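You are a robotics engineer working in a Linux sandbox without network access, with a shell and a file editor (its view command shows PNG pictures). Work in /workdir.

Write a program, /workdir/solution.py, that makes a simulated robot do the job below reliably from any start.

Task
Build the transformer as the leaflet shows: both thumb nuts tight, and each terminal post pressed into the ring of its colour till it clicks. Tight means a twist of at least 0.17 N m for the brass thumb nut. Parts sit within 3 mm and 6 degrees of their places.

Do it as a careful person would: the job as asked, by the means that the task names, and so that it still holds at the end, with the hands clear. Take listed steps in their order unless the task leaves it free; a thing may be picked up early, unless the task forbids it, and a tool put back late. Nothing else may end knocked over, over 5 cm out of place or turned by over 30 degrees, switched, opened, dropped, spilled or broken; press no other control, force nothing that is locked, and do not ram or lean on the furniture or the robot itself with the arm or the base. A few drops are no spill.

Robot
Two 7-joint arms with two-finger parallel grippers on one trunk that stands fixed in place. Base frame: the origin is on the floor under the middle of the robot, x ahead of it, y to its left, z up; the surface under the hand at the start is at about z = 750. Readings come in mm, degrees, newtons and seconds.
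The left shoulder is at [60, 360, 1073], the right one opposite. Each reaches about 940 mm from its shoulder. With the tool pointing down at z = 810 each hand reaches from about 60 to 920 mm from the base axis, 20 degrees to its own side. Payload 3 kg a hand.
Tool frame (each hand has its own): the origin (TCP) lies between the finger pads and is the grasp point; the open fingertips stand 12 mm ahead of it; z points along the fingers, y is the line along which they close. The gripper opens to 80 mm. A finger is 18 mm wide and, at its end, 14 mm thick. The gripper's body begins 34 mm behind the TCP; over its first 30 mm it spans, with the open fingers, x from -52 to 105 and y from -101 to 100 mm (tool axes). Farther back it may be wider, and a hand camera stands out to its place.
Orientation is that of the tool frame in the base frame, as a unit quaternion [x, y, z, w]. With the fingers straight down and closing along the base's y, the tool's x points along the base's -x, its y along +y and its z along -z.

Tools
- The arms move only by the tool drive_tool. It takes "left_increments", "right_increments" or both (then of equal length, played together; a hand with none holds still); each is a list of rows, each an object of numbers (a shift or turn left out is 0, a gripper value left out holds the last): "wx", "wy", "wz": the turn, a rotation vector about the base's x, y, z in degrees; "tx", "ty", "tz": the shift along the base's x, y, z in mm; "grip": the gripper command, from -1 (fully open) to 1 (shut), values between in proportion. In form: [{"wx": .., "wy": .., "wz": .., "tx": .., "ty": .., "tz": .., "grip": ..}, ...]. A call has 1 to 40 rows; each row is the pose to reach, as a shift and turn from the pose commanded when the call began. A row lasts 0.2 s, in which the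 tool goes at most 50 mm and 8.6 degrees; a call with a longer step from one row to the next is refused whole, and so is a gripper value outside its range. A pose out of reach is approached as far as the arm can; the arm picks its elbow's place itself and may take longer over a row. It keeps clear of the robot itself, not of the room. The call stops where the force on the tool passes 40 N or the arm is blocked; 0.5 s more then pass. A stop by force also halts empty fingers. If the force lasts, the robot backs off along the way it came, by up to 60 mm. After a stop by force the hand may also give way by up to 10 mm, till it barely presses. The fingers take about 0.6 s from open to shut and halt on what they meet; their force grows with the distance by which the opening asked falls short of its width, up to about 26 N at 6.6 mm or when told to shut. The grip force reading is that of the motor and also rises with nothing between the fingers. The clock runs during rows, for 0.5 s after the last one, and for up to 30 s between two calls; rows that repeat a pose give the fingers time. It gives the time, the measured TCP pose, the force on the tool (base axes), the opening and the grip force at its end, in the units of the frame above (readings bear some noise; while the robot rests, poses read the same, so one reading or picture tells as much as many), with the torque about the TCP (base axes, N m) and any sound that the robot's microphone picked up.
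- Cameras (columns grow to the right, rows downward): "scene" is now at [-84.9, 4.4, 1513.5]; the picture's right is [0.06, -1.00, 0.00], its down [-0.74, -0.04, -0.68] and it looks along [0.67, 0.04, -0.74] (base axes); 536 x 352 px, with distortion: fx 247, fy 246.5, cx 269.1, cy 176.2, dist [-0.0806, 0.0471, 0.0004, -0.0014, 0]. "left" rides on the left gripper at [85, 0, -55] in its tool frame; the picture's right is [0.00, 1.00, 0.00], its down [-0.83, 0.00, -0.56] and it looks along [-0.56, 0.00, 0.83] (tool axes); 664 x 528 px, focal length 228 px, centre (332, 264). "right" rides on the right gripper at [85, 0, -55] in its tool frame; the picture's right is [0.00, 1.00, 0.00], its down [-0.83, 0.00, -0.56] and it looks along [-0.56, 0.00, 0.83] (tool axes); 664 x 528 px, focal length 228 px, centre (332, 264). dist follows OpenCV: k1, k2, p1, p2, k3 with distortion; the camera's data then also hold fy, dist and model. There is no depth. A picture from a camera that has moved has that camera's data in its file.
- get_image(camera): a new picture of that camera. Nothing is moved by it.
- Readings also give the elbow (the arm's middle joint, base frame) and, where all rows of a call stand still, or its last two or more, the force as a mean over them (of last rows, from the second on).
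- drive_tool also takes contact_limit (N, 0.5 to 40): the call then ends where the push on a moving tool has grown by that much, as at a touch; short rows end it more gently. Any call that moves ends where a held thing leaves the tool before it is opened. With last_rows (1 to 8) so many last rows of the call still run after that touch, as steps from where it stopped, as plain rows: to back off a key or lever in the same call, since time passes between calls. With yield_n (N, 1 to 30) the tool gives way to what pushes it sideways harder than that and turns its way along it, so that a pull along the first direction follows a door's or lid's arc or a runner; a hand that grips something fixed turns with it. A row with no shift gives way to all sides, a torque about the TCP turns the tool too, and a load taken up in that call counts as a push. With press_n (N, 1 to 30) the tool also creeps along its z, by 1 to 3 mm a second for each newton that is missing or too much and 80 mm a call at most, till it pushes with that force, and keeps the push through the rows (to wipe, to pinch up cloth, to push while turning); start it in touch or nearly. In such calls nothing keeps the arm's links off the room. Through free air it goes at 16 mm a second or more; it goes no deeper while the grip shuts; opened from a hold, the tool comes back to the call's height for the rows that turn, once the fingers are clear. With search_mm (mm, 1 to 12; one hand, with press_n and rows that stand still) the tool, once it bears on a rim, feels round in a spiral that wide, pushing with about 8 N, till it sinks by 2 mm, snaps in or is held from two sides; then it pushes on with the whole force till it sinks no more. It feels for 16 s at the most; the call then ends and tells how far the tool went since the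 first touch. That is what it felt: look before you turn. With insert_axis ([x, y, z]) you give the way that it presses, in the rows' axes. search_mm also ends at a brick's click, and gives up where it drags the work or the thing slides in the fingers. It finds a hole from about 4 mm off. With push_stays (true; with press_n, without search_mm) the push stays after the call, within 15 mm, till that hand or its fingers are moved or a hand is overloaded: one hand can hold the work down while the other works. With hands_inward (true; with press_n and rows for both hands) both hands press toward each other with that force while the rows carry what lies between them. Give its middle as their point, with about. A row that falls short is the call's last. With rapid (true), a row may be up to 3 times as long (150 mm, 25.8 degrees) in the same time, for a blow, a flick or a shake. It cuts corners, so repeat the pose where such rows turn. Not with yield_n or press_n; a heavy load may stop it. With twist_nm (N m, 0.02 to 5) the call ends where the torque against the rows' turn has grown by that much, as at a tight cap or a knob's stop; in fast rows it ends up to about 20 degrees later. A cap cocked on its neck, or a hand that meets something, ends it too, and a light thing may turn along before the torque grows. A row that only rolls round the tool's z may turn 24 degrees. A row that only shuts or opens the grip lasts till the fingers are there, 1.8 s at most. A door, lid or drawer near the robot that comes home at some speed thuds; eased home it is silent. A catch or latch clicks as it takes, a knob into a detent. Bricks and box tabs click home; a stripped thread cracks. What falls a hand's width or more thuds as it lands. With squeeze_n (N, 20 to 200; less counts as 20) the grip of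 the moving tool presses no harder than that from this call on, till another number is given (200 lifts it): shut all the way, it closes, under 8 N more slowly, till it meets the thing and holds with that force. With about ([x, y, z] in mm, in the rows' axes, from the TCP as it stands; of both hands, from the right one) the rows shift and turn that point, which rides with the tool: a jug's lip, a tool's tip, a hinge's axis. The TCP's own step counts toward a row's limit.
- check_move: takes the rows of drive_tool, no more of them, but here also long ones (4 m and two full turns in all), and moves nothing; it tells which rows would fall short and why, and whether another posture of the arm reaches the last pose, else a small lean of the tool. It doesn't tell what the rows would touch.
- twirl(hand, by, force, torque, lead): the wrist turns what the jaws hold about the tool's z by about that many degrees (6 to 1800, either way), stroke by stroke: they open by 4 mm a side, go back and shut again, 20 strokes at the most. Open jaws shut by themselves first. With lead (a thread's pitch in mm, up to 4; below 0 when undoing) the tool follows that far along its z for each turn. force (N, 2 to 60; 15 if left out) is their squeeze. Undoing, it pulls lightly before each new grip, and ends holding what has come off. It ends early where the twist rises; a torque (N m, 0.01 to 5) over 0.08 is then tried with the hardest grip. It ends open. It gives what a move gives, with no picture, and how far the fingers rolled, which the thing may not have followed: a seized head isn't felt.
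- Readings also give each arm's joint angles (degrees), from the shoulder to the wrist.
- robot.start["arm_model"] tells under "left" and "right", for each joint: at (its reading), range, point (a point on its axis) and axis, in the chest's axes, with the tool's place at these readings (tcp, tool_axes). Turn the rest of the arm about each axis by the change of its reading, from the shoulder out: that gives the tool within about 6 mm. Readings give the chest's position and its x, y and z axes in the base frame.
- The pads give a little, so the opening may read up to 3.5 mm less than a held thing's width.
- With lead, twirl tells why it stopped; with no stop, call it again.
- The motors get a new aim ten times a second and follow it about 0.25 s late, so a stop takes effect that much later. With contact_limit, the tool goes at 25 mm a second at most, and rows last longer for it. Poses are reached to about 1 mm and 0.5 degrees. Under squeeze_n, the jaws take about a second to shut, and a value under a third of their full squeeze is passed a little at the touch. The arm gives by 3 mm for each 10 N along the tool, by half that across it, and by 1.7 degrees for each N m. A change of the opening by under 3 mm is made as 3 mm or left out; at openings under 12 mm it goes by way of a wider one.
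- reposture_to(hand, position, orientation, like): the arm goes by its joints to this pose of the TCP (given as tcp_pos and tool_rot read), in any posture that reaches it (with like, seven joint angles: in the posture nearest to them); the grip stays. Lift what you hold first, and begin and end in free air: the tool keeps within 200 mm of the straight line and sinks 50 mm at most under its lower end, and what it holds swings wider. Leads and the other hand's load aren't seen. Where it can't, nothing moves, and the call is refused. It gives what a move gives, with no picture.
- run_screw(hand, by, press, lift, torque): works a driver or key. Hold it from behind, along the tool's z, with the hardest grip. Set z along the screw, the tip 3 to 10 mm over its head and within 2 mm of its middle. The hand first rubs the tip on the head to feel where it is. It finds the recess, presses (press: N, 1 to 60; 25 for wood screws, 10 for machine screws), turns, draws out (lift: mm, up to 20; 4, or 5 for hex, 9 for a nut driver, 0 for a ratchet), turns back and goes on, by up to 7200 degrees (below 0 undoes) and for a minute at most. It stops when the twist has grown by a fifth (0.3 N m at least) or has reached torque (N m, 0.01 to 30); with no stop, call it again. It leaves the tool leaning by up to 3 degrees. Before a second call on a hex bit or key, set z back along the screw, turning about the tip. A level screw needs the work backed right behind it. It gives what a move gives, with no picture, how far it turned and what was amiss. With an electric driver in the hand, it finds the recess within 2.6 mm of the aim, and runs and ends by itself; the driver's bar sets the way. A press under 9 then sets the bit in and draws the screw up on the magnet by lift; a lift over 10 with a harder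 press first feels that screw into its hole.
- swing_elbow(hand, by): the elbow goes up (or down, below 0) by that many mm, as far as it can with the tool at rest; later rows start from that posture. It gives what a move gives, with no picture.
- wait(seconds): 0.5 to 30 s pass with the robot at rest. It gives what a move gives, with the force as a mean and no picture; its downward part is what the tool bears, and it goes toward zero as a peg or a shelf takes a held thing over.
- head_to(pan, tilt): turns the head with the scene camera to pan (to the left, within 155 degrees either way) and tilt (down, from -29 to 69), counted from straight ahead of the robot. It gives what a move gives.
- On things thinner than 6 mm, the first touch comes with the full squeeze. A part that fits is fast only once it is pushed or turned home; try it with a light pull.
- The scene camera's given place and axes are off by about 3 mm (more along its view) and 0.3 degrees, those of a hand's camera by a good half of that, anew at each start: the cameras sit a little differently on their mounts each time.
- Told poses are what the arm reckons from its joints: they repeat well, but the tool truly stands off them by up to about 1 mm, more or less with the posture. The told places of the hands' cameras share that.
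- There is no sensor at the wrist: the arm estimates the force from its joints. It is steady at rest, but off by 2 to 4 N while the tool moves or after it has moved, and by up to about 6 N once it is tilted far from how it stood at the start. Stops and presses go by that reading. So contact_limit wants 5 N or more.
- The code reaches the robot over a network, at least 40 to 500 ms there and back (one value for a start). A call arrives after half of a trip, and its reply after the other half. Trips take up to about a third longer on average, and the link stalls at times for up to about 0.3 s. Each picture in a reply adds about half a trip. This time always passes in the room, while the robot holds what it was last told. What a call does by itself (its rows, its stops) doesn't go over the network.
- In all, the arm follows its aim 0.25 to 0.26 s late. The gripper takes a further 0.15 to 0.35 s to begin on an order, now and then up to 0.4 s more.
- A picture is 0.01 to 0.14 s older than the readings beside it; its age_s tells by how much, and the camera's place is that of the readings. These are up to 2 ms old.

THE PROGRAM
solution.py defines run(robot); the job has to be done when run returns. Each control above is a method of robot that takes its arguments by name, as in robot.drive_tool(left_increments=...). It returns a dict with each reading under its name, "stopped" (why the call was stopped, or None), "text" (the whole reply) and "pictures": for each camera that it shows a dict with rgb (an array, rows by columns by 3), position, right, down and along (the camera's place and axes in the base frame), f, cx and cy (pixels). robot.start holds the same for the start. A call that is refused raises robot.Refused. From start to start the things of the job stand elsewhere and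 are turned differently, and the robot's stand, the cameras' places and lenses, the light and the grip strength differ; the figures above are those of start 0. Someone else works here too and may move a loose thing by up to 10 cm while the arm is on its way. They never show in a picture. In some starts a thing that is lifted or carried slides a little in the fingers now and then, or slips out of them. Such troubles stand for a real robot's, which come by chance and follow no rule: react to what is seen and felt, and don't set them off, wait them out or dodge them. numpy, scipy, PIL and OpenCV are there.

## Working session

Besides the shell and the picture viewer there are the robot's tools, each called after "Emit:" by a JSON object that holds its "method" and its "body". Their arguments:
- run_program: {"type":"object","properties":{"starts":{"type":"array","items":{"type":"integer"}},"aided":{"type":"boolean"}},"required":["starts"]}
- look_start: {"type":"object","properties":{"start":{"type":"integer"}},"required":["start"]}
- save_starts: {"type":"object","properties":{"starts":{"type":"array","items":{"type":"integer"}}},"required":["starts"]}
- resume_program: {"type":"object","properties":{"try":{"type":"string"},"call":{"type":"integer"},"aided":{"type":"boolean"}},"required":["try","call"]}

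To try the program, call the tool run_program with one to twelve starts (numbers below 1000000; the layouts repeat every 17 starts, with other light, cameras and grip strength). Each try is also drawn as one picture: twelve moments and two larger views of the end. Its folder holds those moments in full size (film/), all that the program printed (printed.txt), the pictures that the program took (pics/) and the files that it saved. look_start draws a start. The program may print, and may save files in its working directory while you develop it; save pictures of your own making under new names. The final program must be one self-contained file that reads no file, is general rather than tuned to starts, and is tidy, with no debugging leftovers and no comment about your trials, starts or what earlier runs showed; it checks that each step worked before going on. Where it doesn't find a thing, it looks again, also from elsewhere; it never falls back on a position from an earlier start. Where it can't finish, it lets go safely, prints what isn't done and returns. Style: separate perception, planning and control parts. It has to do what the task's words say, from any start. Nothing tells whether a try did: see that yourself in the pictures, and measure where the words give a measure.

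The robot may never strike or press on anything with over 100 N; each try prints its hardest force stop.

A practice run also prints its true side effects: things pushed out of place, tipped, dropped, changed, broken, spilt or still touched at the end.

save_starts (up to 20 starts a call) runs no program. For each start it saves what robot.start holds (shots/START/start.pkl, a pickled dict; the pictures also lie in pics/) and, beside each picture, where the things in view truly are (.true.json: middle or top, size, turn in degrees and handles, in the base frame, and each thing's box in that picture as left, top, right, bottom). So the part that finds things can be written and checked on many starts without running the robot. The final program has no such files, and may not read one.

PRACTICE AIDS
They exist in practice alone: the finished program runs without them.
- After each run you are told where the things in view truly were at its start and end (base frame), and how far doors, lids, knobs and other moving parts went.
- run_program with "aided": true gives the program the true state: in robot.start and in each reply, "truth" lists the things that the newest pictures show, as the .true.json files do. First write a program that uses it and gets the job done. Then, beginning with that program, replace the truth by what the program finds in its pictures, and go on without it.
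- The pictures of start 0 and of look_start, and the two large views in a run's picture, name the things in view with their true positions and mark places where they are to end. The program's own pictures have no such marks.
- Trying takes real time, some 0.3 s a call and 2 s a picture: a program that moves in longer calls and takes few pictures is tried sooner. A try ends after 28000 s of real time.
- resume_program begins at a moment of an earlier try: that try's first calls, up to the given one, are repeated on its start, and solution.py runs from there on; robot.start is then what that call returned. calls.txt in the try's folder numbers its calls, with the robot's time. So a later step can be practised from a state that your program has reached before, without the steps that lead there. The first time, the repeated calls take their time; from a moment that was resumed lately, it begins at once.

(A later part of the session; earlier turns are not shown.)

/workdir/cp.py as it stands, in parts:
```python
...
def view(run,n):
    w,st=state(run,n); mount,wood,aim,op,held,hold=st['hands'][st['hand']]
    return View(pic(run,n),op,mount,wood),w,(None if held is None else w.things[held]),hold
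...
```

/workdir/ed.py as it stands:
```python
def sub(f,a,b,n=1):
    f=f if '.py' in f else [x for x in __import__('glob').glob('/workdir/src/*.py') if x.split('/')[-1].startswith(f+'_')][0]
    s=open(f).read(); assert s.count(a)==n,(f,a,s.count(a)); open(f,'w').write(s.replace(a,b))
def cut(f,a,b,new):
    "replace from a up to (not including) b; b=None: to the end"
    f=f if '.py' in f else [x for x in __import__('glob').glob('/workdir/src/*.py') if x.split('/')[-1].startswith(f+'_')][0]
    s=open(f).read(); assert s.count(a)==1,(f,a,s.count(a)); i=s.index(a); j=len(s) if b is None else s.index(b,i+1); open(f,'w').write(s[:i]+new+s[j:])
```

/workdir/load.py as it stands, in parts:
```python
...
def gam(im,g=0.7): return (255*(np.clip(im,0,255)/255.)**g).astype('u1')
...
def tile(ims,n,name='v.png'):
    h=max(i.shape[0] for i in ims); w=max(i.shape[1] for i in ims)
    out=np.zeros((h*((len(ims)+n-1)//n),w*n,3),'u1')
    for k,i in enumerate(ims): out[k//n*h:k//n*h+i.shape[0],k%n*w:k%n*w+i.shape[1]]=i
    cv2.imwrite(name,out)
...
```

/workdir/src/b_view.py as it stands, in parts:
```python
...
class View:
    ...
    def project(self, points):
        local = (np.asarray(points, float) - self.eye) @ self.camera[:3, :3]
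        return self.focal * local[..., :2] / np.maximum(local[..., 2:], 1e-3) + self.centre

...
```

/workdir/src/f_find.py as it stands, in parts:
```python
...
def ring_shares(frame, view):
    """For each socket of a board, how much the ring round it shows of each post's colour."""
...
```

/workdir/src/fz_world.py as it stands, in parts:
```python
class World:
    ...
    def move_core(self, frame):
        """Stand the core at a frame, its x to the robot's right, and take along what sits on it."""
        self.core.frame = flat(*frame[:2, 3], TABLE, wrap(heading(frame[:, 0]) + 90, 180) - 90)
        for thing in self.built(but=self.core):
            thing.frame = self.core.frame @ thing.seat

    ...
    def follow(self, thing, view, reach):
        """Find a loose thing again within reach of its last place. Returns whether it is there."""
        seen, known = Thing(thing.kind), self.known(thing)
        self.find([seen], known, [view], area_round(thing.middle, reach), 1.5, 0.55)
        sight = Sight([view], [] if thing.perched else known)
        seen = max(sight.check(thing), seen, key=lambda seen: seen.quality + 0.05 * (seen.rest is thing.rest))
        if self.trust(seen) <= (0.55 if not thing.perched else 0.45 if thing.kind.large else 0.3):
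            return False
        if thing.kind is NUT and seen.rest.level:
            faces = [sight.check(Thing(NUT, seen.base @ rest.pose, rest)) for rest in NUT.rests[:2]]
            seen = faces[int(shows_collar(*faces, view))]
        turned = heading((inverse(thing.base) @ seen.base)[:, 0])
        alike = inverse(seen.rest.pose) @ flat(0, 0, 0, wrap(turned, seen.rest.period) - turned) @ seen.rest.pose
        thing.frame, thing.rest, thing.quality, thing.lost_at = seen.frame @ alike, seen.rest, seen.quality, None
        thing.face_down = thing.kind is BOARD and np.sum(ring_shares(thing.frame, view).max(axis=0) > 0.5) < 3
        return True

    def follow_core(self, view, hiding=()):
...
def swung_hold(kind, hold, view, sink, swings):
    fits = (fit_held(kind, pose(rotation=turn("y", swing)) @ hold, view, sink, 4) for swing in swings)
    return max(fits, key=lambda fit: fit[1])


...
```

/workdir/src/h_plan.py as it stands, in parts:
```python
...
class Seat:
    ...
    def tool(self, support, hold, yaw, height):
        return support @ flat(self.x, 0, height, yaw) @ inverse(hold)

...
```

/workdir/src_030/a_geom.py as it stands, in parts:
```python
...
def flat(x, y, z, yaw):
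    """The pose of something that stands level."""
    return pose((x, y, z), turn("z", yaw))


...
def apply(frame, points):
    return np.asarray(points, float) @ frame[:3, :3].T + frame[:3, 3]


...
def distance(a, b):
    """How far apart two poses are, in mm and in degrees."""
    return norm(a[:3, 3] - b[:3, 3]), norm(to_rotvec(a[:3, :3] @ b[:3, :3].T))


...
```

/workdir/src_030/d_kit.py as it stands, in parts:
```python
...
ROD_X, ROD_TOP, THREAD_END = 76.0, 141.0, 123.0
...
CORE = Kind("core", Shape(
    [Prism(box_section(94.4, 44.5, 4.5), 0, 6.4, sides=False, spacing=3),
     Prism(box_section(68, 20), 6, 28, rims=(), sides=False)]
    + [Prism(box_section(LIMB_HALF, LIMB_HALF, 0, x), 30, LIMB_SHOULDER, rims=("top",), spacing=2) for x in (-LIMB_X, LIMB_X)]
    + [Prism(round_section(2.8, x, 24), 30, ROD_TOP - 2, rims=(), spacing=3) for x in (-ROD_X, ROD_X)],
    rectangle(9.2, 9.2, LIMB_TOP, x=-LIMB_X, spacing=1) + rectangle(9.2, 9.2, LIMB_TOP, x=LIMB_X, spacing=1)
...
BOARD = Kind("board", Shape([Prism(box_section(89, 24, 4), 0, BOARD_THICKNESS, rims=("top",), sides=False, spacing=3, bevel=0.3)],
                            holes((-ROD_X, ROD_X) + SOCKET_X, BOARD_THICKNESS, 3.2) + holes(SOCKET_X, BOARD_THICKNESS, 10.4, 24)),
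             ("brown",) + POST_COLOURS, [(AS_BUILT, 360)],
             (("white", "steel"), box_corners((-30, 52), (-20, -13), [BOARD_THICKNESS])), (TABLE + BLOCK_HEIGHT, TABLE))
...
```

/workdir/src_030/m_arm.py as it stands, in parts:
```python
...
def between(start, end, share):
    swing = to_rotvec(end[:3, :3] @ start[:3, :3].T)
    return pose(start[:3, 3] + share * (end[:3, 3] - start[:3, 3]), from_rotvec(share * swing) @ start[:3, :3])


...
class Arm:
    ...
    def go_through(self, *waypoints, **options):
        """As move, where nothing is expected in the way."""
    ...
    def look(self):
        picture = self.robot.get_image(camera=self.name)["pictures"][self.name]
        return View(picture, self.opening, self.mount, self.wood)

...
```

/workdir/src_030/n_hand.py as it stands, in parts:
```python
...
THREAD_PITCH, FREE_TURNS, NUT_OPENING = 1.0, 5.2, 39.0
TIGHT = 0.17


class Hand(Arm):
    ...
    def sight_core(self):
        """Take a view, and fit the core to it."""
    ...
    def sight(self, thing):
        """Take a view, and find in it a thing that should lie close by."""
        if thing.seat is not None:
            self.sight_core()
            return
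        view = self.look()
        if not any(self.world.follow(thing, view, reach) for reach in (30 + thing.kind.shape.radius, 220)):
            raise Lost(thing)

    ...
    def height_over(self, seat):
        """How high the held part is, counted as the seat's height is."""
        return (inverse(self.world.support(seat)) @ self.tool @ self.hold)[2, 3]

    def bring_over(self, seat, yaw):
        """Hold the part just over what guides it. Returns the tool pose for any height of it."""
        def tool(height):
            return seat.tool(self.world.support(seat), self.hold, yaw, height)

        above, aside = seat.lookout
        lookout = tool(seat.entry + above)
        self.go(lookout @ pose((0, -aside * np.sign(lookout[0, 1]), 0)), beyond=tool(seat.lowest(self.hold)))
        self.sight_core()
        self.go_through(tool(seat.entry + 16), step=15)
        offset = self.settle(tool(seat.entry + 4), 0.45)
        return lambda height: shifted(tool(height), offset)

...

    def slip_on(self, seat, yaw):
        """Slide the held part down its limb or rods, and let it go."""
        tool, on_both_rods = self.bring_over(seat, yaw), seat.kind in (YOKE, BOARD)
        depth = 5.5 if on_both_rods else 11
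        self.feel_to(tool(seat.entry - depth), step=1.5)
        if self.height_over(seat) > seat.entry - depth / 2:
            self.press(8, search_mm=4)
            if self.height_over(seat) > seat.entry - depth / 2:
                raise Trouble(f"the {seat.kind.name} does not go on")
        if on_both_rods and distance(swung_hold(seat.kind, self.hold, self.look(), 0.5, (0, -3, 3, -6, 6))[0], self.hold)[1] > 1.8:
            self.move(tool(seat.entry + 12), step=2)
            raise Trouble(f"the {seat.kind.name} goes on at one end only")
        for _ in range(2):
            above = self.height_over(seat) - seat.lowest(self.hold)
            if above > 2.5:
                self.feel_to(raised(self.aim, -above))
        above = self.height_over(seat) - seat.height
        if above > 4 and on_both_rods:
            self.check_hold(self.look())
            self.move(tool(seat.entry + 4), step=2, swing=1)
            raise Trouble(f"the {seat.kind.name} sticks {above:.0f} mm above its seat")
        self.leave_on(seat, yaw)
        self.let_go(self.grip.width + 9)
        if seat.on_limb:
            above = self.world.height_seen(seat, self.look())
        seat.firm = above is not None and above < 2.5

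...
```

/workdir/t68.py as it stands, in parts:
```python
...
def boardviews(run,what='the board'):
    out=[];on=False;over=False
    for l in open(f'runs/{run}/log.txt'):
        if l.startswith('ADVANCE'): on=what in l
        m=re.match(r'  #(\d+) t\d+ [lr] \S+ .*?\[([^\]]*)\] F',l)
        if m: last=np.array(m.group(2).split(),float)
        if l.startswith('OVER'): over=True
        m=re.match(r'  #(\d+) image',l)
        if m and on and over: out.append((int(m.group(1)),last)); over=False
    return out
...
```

```bash
cd /workdir; sed -i "s/if l.startswith('ADVANCE'): on=what in l/if l.startswith('ADVANCE'): on=what in l; over=False/" t68.py; OMP_NUM_THREADS=1 python t68.py
```

```text
1717 313 0.024 moved [ 0.1 -0.4 -0.4] [ 0.  -0.  -1.2  0.3] 0.67 [-0.  -0.5] 0.83 [-0.6 -1.3] 0.91 [ 0.7 -0.5] 0.67
1718 301 0.039 moved [ 0.1 -0.1 -1.4] [-0.6 -0.5 -2.5  0. ] 0.65 [-0.3 -0.9] 0.57 [-0.6 -2.3] 0.92 [ 0.1 -0.6] 0.66
1719 283 0.098 moved [ 0.6  0.3 -0.1] [-0.1  0.1 -0.7 -0.1] 0.77 [-0.1 -0.2] 0.80 [ 0.8 -0.4] 0.82 [0.4 0.1] 0.80
1722 285 0.05 moved [-0.1 -0.5 -0.4] [ 0.7 -0.7 -1.8 -0. ] 0.76 [ 0.6 -0.7] 0.75 [-0.1 -2.1] 0.89 [ 0.6 -0.7] 0.63
1726 298 0.039 moved [-0.1 -0.2 -0.5] [ 0.  -0.  -0.3  0.1] 0.68 [-0.  -0.2] 0.78 [ 0.6 -0.3] 0.75 [ 0.  -0.2] 0.62
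1733 280 0.027 moved [-0.3 -0.4 -0.4] [ 0.2  0.1 -1.3  0.1] 0.70 [ 0.2 -0.6] 0.75 [ 0.3 -1.4] 0.87 [-0.   0.3] 0.70
1720 343 0.037 moved [-0.1 -0.4 -0.1] [-0.2 -0.2 -0.7  0.1] 0.78 [-0.2 -0.4] 0.76 [ 0.2 -0.8] 0.96 [-0.2 -0.6] 0.60
1721 338 0.041 moved [ 0.1  0.4 -0.1] [-0.2 -1.3  0.5 -0. ] 0.73 [-0.2 -0.7] 0.79 [-1.7 -1. ] 0.93 [-0.8  0. ] 0.65
1723 296 0.115 moved [ 0.5  0.2 -0.2] [-0.1 -0.5 -0.6 -0. ] 0.83 [-0.1 -1. ] 0.78 [ 0.1 -0.9] 0.95 [-0.2 -0.8] 0.64
1724 287 0.073 moved [ 0.1 -0.5 -0.4] [ 1.2 -4.2  3.7  0.2] 0.62 [1.9 0.1] 0.60 [-0.2 -1.6] 0.86 [0.1 0. ] 0.46
1724 319 0.097 moved [-0.3  0.2 -0.1] [-0.4 -0.1 -2.3  0.3] 0.68 [-0.4  0.3] 0.66 [ 0.3 -3.1] 0.92 [-0.4 -1.5] 0.74
1725 295 0.033 moved [-0.  -0.4 -0.1] [-0.  -0.  -0.9  0.1] 0.86 [-0.  -0.5] 0.85 [ 0.6 -0.7] 0.87 [-0.  -0.4] 0.61
1727 315 0.037 moved [-0.5  0.1 -0.1] [-0.2 -0.6 -0.9 -0.1] 0.78 [-0.  -1.2] 0.81 [-0.7 -1.2] 0.91 [-0.6 -0.7] 0.69
1728 283 0.024 moved [ 0.7  0.1 -0.3] [-0.   0.1 -0.1  0.1] 0.76 [ 0.1 -0.1] 0.77 [-0.9  0. ] 0.88 [0.2 0.2] 0.75Traceback (most recent call last):
  File "/workdir/t68.py", line 18, in <module>
    v,w,held,hold=view(run,n); R=ref(run); hold=hold_seen(held.kind,hold,v)[0]; hiding=[(held.kind.shape,v.tool@hold)]
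                                                          ^^^^^^^^^
AttributeError: 'NoneType' object has no attribute 'kind'
```

```bash
cd /workdir; cat > t69.py <<'E'
from cp import *
for run in sorted(r for r in os.listdir('runs') if r[:3]>='018' and os.path.exists(f'runs/{r}/states.pkl')):
    out=[]
    for l in open(f'runs/{run}/log.txt'):
        m=re.match(r'  #(\d+) image',l)
        if m: n=int(m.group(1))
        m=re.match(r' follow board \d+ True q([\d.]+) \[([^\]]*)\] ([-\d.]+) rest0( TILT)?',l)
        if m and not m.group(4):
            try: v=view(run,n)[0]
            except Exception as e: continue
            s=ring_shares(flat(*map(float,m.group(2).split()),float(m.group(3))),v)
            out.append(f'{n}:{np.trace(s):.1f}/{np.trace(s[::-1]):.1f}'+('' if np.sum(s.max(axis=0)>.5)>=3 else 'DOWN'))
    if out: print(run,*out,end='; ')
E
OMP_NUM_THREADS=1 python t69.py
```

```text
018_start1 231:5.0/1.0 243:4.7/1.1; 018_start12 229:5.0/1.0; 018_start14 233:5.0/1.0; 018_start6 298:4.3/1.0; 018_start7 248:4.8/1.0; 025_start1 270:5.0/1.0 319:4.3/1.0 357:4.5/1.0 401:5.0/1.0 408:5.0/1.0 412:5.0/1.0 424:5.0/1.0 436:5.0/1.0 447:5.0/1.0 452:4.7/1.1; 025_start3 288:5.0/1.0 297:5.0/1.0 390:5.0/1.0; 025_start4 319:5.0/1.0; 026_start10 398:5.0/1.0 478:0.2/0.2DOWN 518:4.0/0.9 581:0.8/0.3DOWN 608:4.8/1.0 612:4.4/1.0; 026_start11 352:5.0/1.0 463:4.7/1.0 507:4.6/1.1 531:5.0/1.0 539:5.0/1.0 542:5.0/1.0; 026_start14 341:5.0/1.0 358:5.0/1.0; 026_start8 369:4.8/1.0 412:4.4/1.0; 027_start10 399:5.0/1.0 414:5.0/1.0; 027_start11 339:5.0/1.0 368:5.0/1.0 371:5.0/1.0; 027_start13 330:5.0/1.0 355:3.4/0.8 358:4.9/1.0; 027_start15 396:5.0/1.0 432:0.0/0.0DOWN 436:0.0/0.0DOWN; 027_start16 421:5.0/1.0 457:0.0/0.0DOWN 461:1.0/0.3DOWN; 027_start2 350:5.0/1.0 369:5.0/1.0; 028_start0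 266:4.7/1.0; 028_start16 281:5.0/1.0; 029_start16 457:0.0/0.0DOWN 461:1.0/0.2DOWN 483:4.4/1.0 497:5.0/1.0; 030_start1705 288:5.0/1.0 310:5.0/1.0 319:4.9/1.0 346:4.9/1.0 354:4.9/1.0; 030_start1709 309:5.0/1.0; 030_start1711 300:5.0/1.0; 030_start1715 251:5.0/1.0; 031_start1717 305:4.9/1.0; 031_start1718 281:4.7/1.0 290:5.0/1.0 295:4.0/0.9; 031_start1719 277:5.0/1.0; 031_start1722 279:4.9/1.0; 031_start1726 292:5.0/1.0; 031_start1733 274:5.0/1.0; 034_start1720 253:4.6/1.0 262:5.0/1.0 337:5.0/1.0; 034_start1721 332:5.0/1.0; 034_start1723 290:4.6/1.0; 034_start1724 281:4.5/1.0 302:1.0/4.2 313:1.0/4.4; 034_start1725 289:4.8/1.0; 034_start1727 309:5.0/1.0; 034_start1728 277:4.6/1.0; 034_start1729 309:5.0/1.0 323:5.0/1.0 330:5.0/1.0 333:4.6/1.0; 034_start1730 282:5.0/1.0; 034_start1731 259:5.0/1.0; 
```

```bash
cd /workdir; python - <<'E'
from ed import *
sub('fz','''        thing.face_down = thing.kind is BOARD and np.sum(ring_shares(thing.frame, view).max(axis=0) > 0.5) < 3
        return True
''','''        if thing.kind is BOARD:
            self._read_face(view)
        return True

    def _read_face(self, view):
        """The board's outline is alike at both ends and on both faces; its rings tell them apart."""
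        shares = ring_shares(self.board.frame, view)
        self.board.face_down = np.sum(shares.max(axis=0) > 0.5) < 3
        if np.trace(shares[::-1]) > np.trace(shares) + 1:
            self.board.frame = self.board.frame @ flat(0, 0, 0, 180)
''')
sub('n','''        above, aside = seat.lookout
        lookout = tool(seat.entry + above)
''','''        above, aside = seat.lookout
        lookout, known = tool(seat.entry + above), self.world.core.frame
''')
sub('n','''        self.sight_core()
        self.go_through(tool(seat.entry + 16), step=15)
''','''        self.sight_core()
        if aside and distance(known, self.world.core.frame)[0] < 4:
            self.world.move_core(between(known, self.world.core.frame, SIDE_VIEW_WEIGHT))
        self.go_through(tool(seat.entry + 16), step=15)
''')
sub('n','TIGHT = 0.17\n','TIGHT, SIDE_VIEW_WEIGHT = 0.17, 0.4\n')
sub('n','''        if on_both_rods and distance(swung_hold(seat.kind, self.hold, self.look(), 0.5, (0, -3, 3, -6, 6))[0], self.hold)[1] > 1.8:
''','''        if on_both_rods and self.swung(seat.entry - self.height_over(seat)):
''')
sub('n','''    def slip_on(self, seat, yaw):
''','''    def swung(self, depth):
        """Whether a long part has swung in the jaws as it would if one of its ends had not gone this deep."""
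        swing = np.degrees(max(depth, 5.5) / ROD_X)
        hold, _ = swung_hold(self.held.kind, self.hold, self.look(), 0.5, swing * np.linspace(-1.4, 1.4, 5))
        return distance(hold, self.hold)[1] > 0.45 * swing

    def slip_on(self, seat, yaw):
''')
E
cat > t70.py <<'E'
from cp import *
ims=[]
for run in ('031_start1722','031_start1717','031_start1733'):
    ns=[int(m) for m in re.findall(r'#(\d+) image \w+\n core',open(f'runs/{run}/log.txt').read())][:1]+[int(m) for m in re.findall(r'#(\d+) image \w+\n hold',open(f'runs/{run}/log.txt').read())][:1]
    for n in ns:
        v,w,*_=view(run,n); P=v.project(apply(w.core.frame,CORE.shape.corners)); lo=np.maximum(P.min(0)-8,0).astype(int); hi=(P.max(0)+8).astype(int)
        im=v.rgb[lo[1]:hi[1],lo[0]:hi[0],::-1]; z=480/max(im.shape); ims.append(gam(cv2.resize(im,None,fx=z,fy=z,interpolation=cv2.INTER_CUBIC),.6)[::-1,::-1])
tile(ims[::2]+ims[1::2],3)
E
python t70.py
```

```text
(no output)
```

View /workdir/v.png

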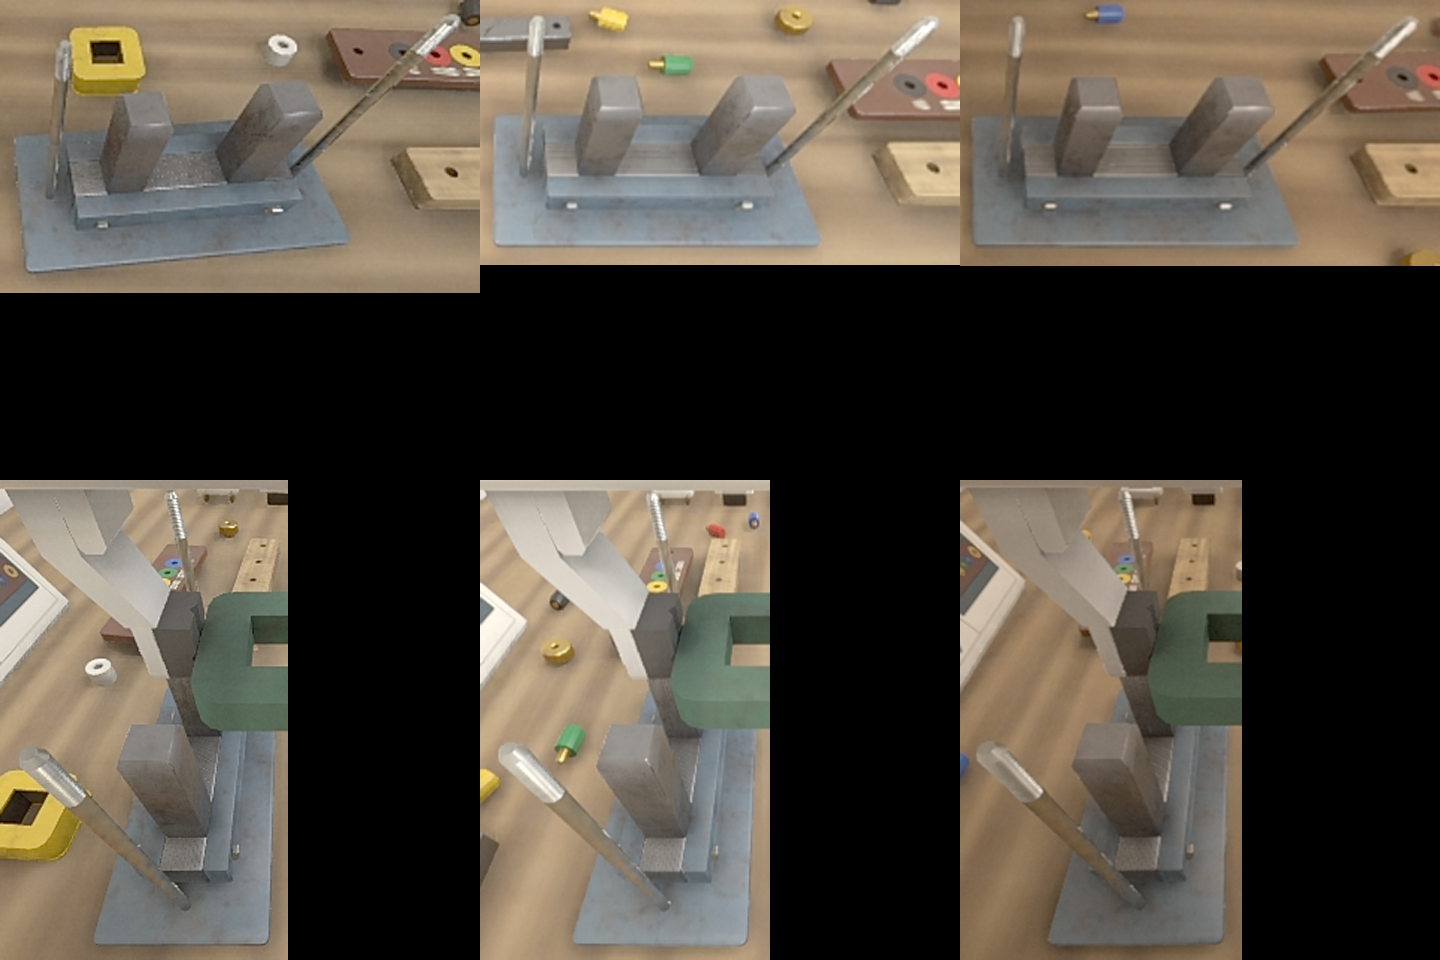

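```bash
cd /workdir; for s in 1730 1725 1723; do echo == $s; ./lg 034_start$s 210 | grep -B5 -A1 "no clear way" | grep -v -E "block|rack|review|settled" | cut -c1-190; done; ./lg 034_start1724 170 | grep -B12 -A14 "yoke is not" | grep -v -E "block|rack|settled"
```

```text
== 1730
  #390 check right hand would fall short: row 26 (row 26: joint 5 at its end (1 is at the shoulder); short by 7.0 mm and 0.0 degrees; no clear posture reaches the last pose from here; it doe
  #391 check right hand would fall short: row 35 (row 35: joint 5 at its end (1 is at the shoulder); short by 7.0 mm and 0.0 degrees; no clear posture reaches the last pose from here; it doe
  #392 check right hand would fall short: row 27 (row 27: joint 5 at its end (1 is at the shoulder); short by 7.0 mm and 0.0 degrees; no clear posture reaches the last pose from here; it doe
  #393 check right hand would fall short: row 31 (row 31: joint 5 at its end (1 is at the shoulder); short by 7.0 mm and 0.0 degrees; no clear posture reaches the last pose from here; it doe
  #394 check right hand would fall short: row 20 (row 20: joint 5 at its end (1 is at the shoulder); short by 7.0 mm and 0.0 degrees; no clear posture reaches the last pose from here; it doe
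TROUBLE the right arm has no clear way
CLEAR [ 469.6 -520.1 1070.4]
--
  #401 check right hand would fall short: row 26 (row 26: joint 5 at its end (1 is at the shoulder); short by 7.0 mm and 0.0 degrees; no clear posture reaches the last pose from here; it doe
  #402 check right hand would fall short: row 34 (row 34: joint 5 at its end (1 is at the shoulder); short by 7.0 mm and 0.0 degrees; no clear posture reaches the last pose from here; it doe
  #403 check right hand would fall short: row 27 (row 27: joint 5 at its end (1 is at the shoulder); short by 7.0 mm and 0.0 degrees; no clear posture reaches the last pose from here; it doe
  #404 check right hand would fall short: row 31 (row 31: joint 5 at its end (1 is at the shoulder); short by 7.0 mm and 0.0 degrees; no clear posture reaches the last pose from here; it doe
  #405 check right hand would fall short: row 39 (row 39: joint 5 at its end (1 is at the shoulder); short by 7.0 mm and 0.0 degrees; no clear posture reaches the last pose from here; it doe
TROUBLE the right arm has no clear way
CLEAR [ 399.9 -475.   960.2]
--
  #412 check right hand would fall short: row 26 (row 26: joint 5 at its end (1 is at the shoulder); short by 7.0 mm and 0.0 degrees; no clear posture reaches the last pose from here; it doe
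  #413 check right hand would fall short: row 35 (row 35: joint 5 at its end (1 is at the shoulder); short by 7.0 mm and 0.0 degrees; no clear posture reaches the last pose from here; it doe
  #414 check right hand would fall short: row 27 (row 27: joint 5 at its end (1 is at the shoulder); short by 7.0 mm and 0.0 degrees; no clear posture reaches the last pose from here; it doe
  #415 check right hand would fall short: row 32 (row 32: joint 5 at its end (1 is at the shoulder); short by 7.0 mm and 0.0 degrees; no clear posture reaches the last pose from here; it doe
  #416 check right hand would fall short: row 20 (row 20: joint 5 at its end (1 is at the shoulder); short by 7.0 mm and 0.0 degrees; no clear posture reaches the last pose from here; it doe
TROUBLE the right arm has no clear way
CLEAR [ 399.4 -509.7  960.1]
== 1725
  #570 check right hand would fall short: row 32, 33, 34, 35 (row 32: joint 5 at its end (1 is at the shoulder); short by 3.0 mm and 2.0 degrees; no clear posture reaches the last pose from 
  #571 check right hand would fall short: row 34, 35, 36 (row 34: joint 5 at its end (1 is at the shoulder); short by 14.0 mm and 5.0 degrees; no clear posture reaches the last pose from her
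  #572 check right hand would fall short: row 33, 34, 35, 36 (row 33: joint 5 at its end (1 is at the shoulder); short by 6.0 mm and 2.0 degrees; no clear posture reaches the last pose from 
  #573 check right hand would fall short: row 34, 35, 36 (row 34: joint 5 at its end (1 is at the shoulder); short by 13.0 mm and 5.0 degrees; no clear posture reaches the last pose from her
  #574 check right hand would fall short: row 22, 23 (row 22: joint 5 at its end (1 is at the shoulder); short by 10.0 mm and 5.0 degrees; no clear posture reaches the last pose from here; i
TROUBLE the right arm has no clear way
CLEAR [647.3  25.2 955.5]
--
  #585 check right hand would fall short: row 22, 23, 24 (row 22: joint 5 at its end (1 is at the shoulder); short by 13.0 mm and 4.0 degrees; no clear posture reaches the last pose from her
  #586 check right hand would fall short: row 31, 32, 33 (row 31: joint 5 at its end (1 is at the shoulder); short by 14.0 mm and 5.0 degrees; no clear posture reaches the last pose from her
  #587 check right hand would fall short: row 23, 24, 25 (row 23: joint 5 at its end (1 is at the shoulder); short by 14.0 mm and 4.0 degrees; no clear posture reaches the last pose from her
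  #588 check right hand would fall short: row 29, 30, 31 (row 29: joint 5 at its end (1 is at the shoulder); short by 16.0 mm and 5.0 degrees; no clear posture reaches the last pose from her
  #589 check right hand would fall short: row 34, 35, 36 (row 34: joint 5 at its end (1 is at the shoulder); short by 14.0 mm and 5.0 degrees; no clear posture reaches the last pose from her
TROUBLE the right arm has no clear way
CLEAR [ 470.  -520.3 1070.5]
== 1723
  #523 check right hand would fall short: row 15, 16, 17 (row 15: joint 5 at its end (1 is at the shoulder); short by 13.0 mm and 3.0 degrees; no clear posture reaches the last pose from her
  #524 check right hand would fall short: row 37, 38, 39 (row 37: joint 5 at its end (1 is at the shoulder); short by 10.0 mm and 3.0 degrees; no clear posture reaches the last pose from her
  #525 check right hand would fall short: row 37, 38, 39 (row 37: joint 5 at its end (1 is at the shoulder); short by 11.0 mm and 3.0 degrees; no clear posture reaches the last pose from her
  #526 check right hand would fall short: row 37, 38, 39 (row 37: joint 5 at its end (1 is at the shoulder); short by 12.0 mm and 4.0 degrees; no clear posture reaches the last pose from her
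  #527 check right hand would fall short: row 23, 24 (row 23: joint 5 at its end (1 is at the shoulder); short by 8.0 mm and 4.0 degrees; no clear posture reaches the last pose from here; it
TROUBLE the right arm has no clear way
CLEAR [ 657.3 -120.4  956.6]
 core True q0.63 [666. -69. 750.] -100.7
 seen_on q0.88 0.3
ADVANCE after #195 the yoke
TAKE left yoke [760.9 -64.2 750. ] 90.4 TOUCH 79
  #200 t416 l swing_elbow {'by': 200} [760.4  14.7 837.6] F [-4.6  0.1 -2. ] op 0.0 
 follow yoke 117 True q0.61 [762.  -63.6 750. ] 90.2 rest0
DRAG to [733.6  81.5 750. ] 99.5
  #205 t423 l 2r {'press_n': 10} [762.2  14.6 777.1] F [-7.   2.3  8.8] op 0.0 
  #206 t428 l 21r {'press_n': 10} [723.4 156.5 777.5] F [-0.9 -5.1 10.3] op 0.0 
 follow yoke 117 False q0.61 [733.6  81.5 750. ] 99.5 rest0
 follow yoke 220 False q0.61 [733.6  81.5 750. ] 99.5 rest0
TROUBLE the yoke is not where it was
CLEAR [733.6  81.5 758. ]
 review missing [] 
ADVANCE after #215 the yoke
TAKE left yoke [730.2  78.1 750. ] 96.1 yaw0 l0.0 s0.0 r0.0 a0 g7 
 follow yoke 117 True q0.81 [731.4  79.  750. ] 96.2 rest0
OVER x0 yaw180
 hold q0.78 [-0.3  0.1 17.5] d[-0.   0.1  3.9] [ 0.  -0.  -0.2]
 core True q0.84 [665.3 -68.9 750. ] -100.4
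 height 135.9 (seat 95.0 entry 141.0)
 swing 0.8 q0.69
```

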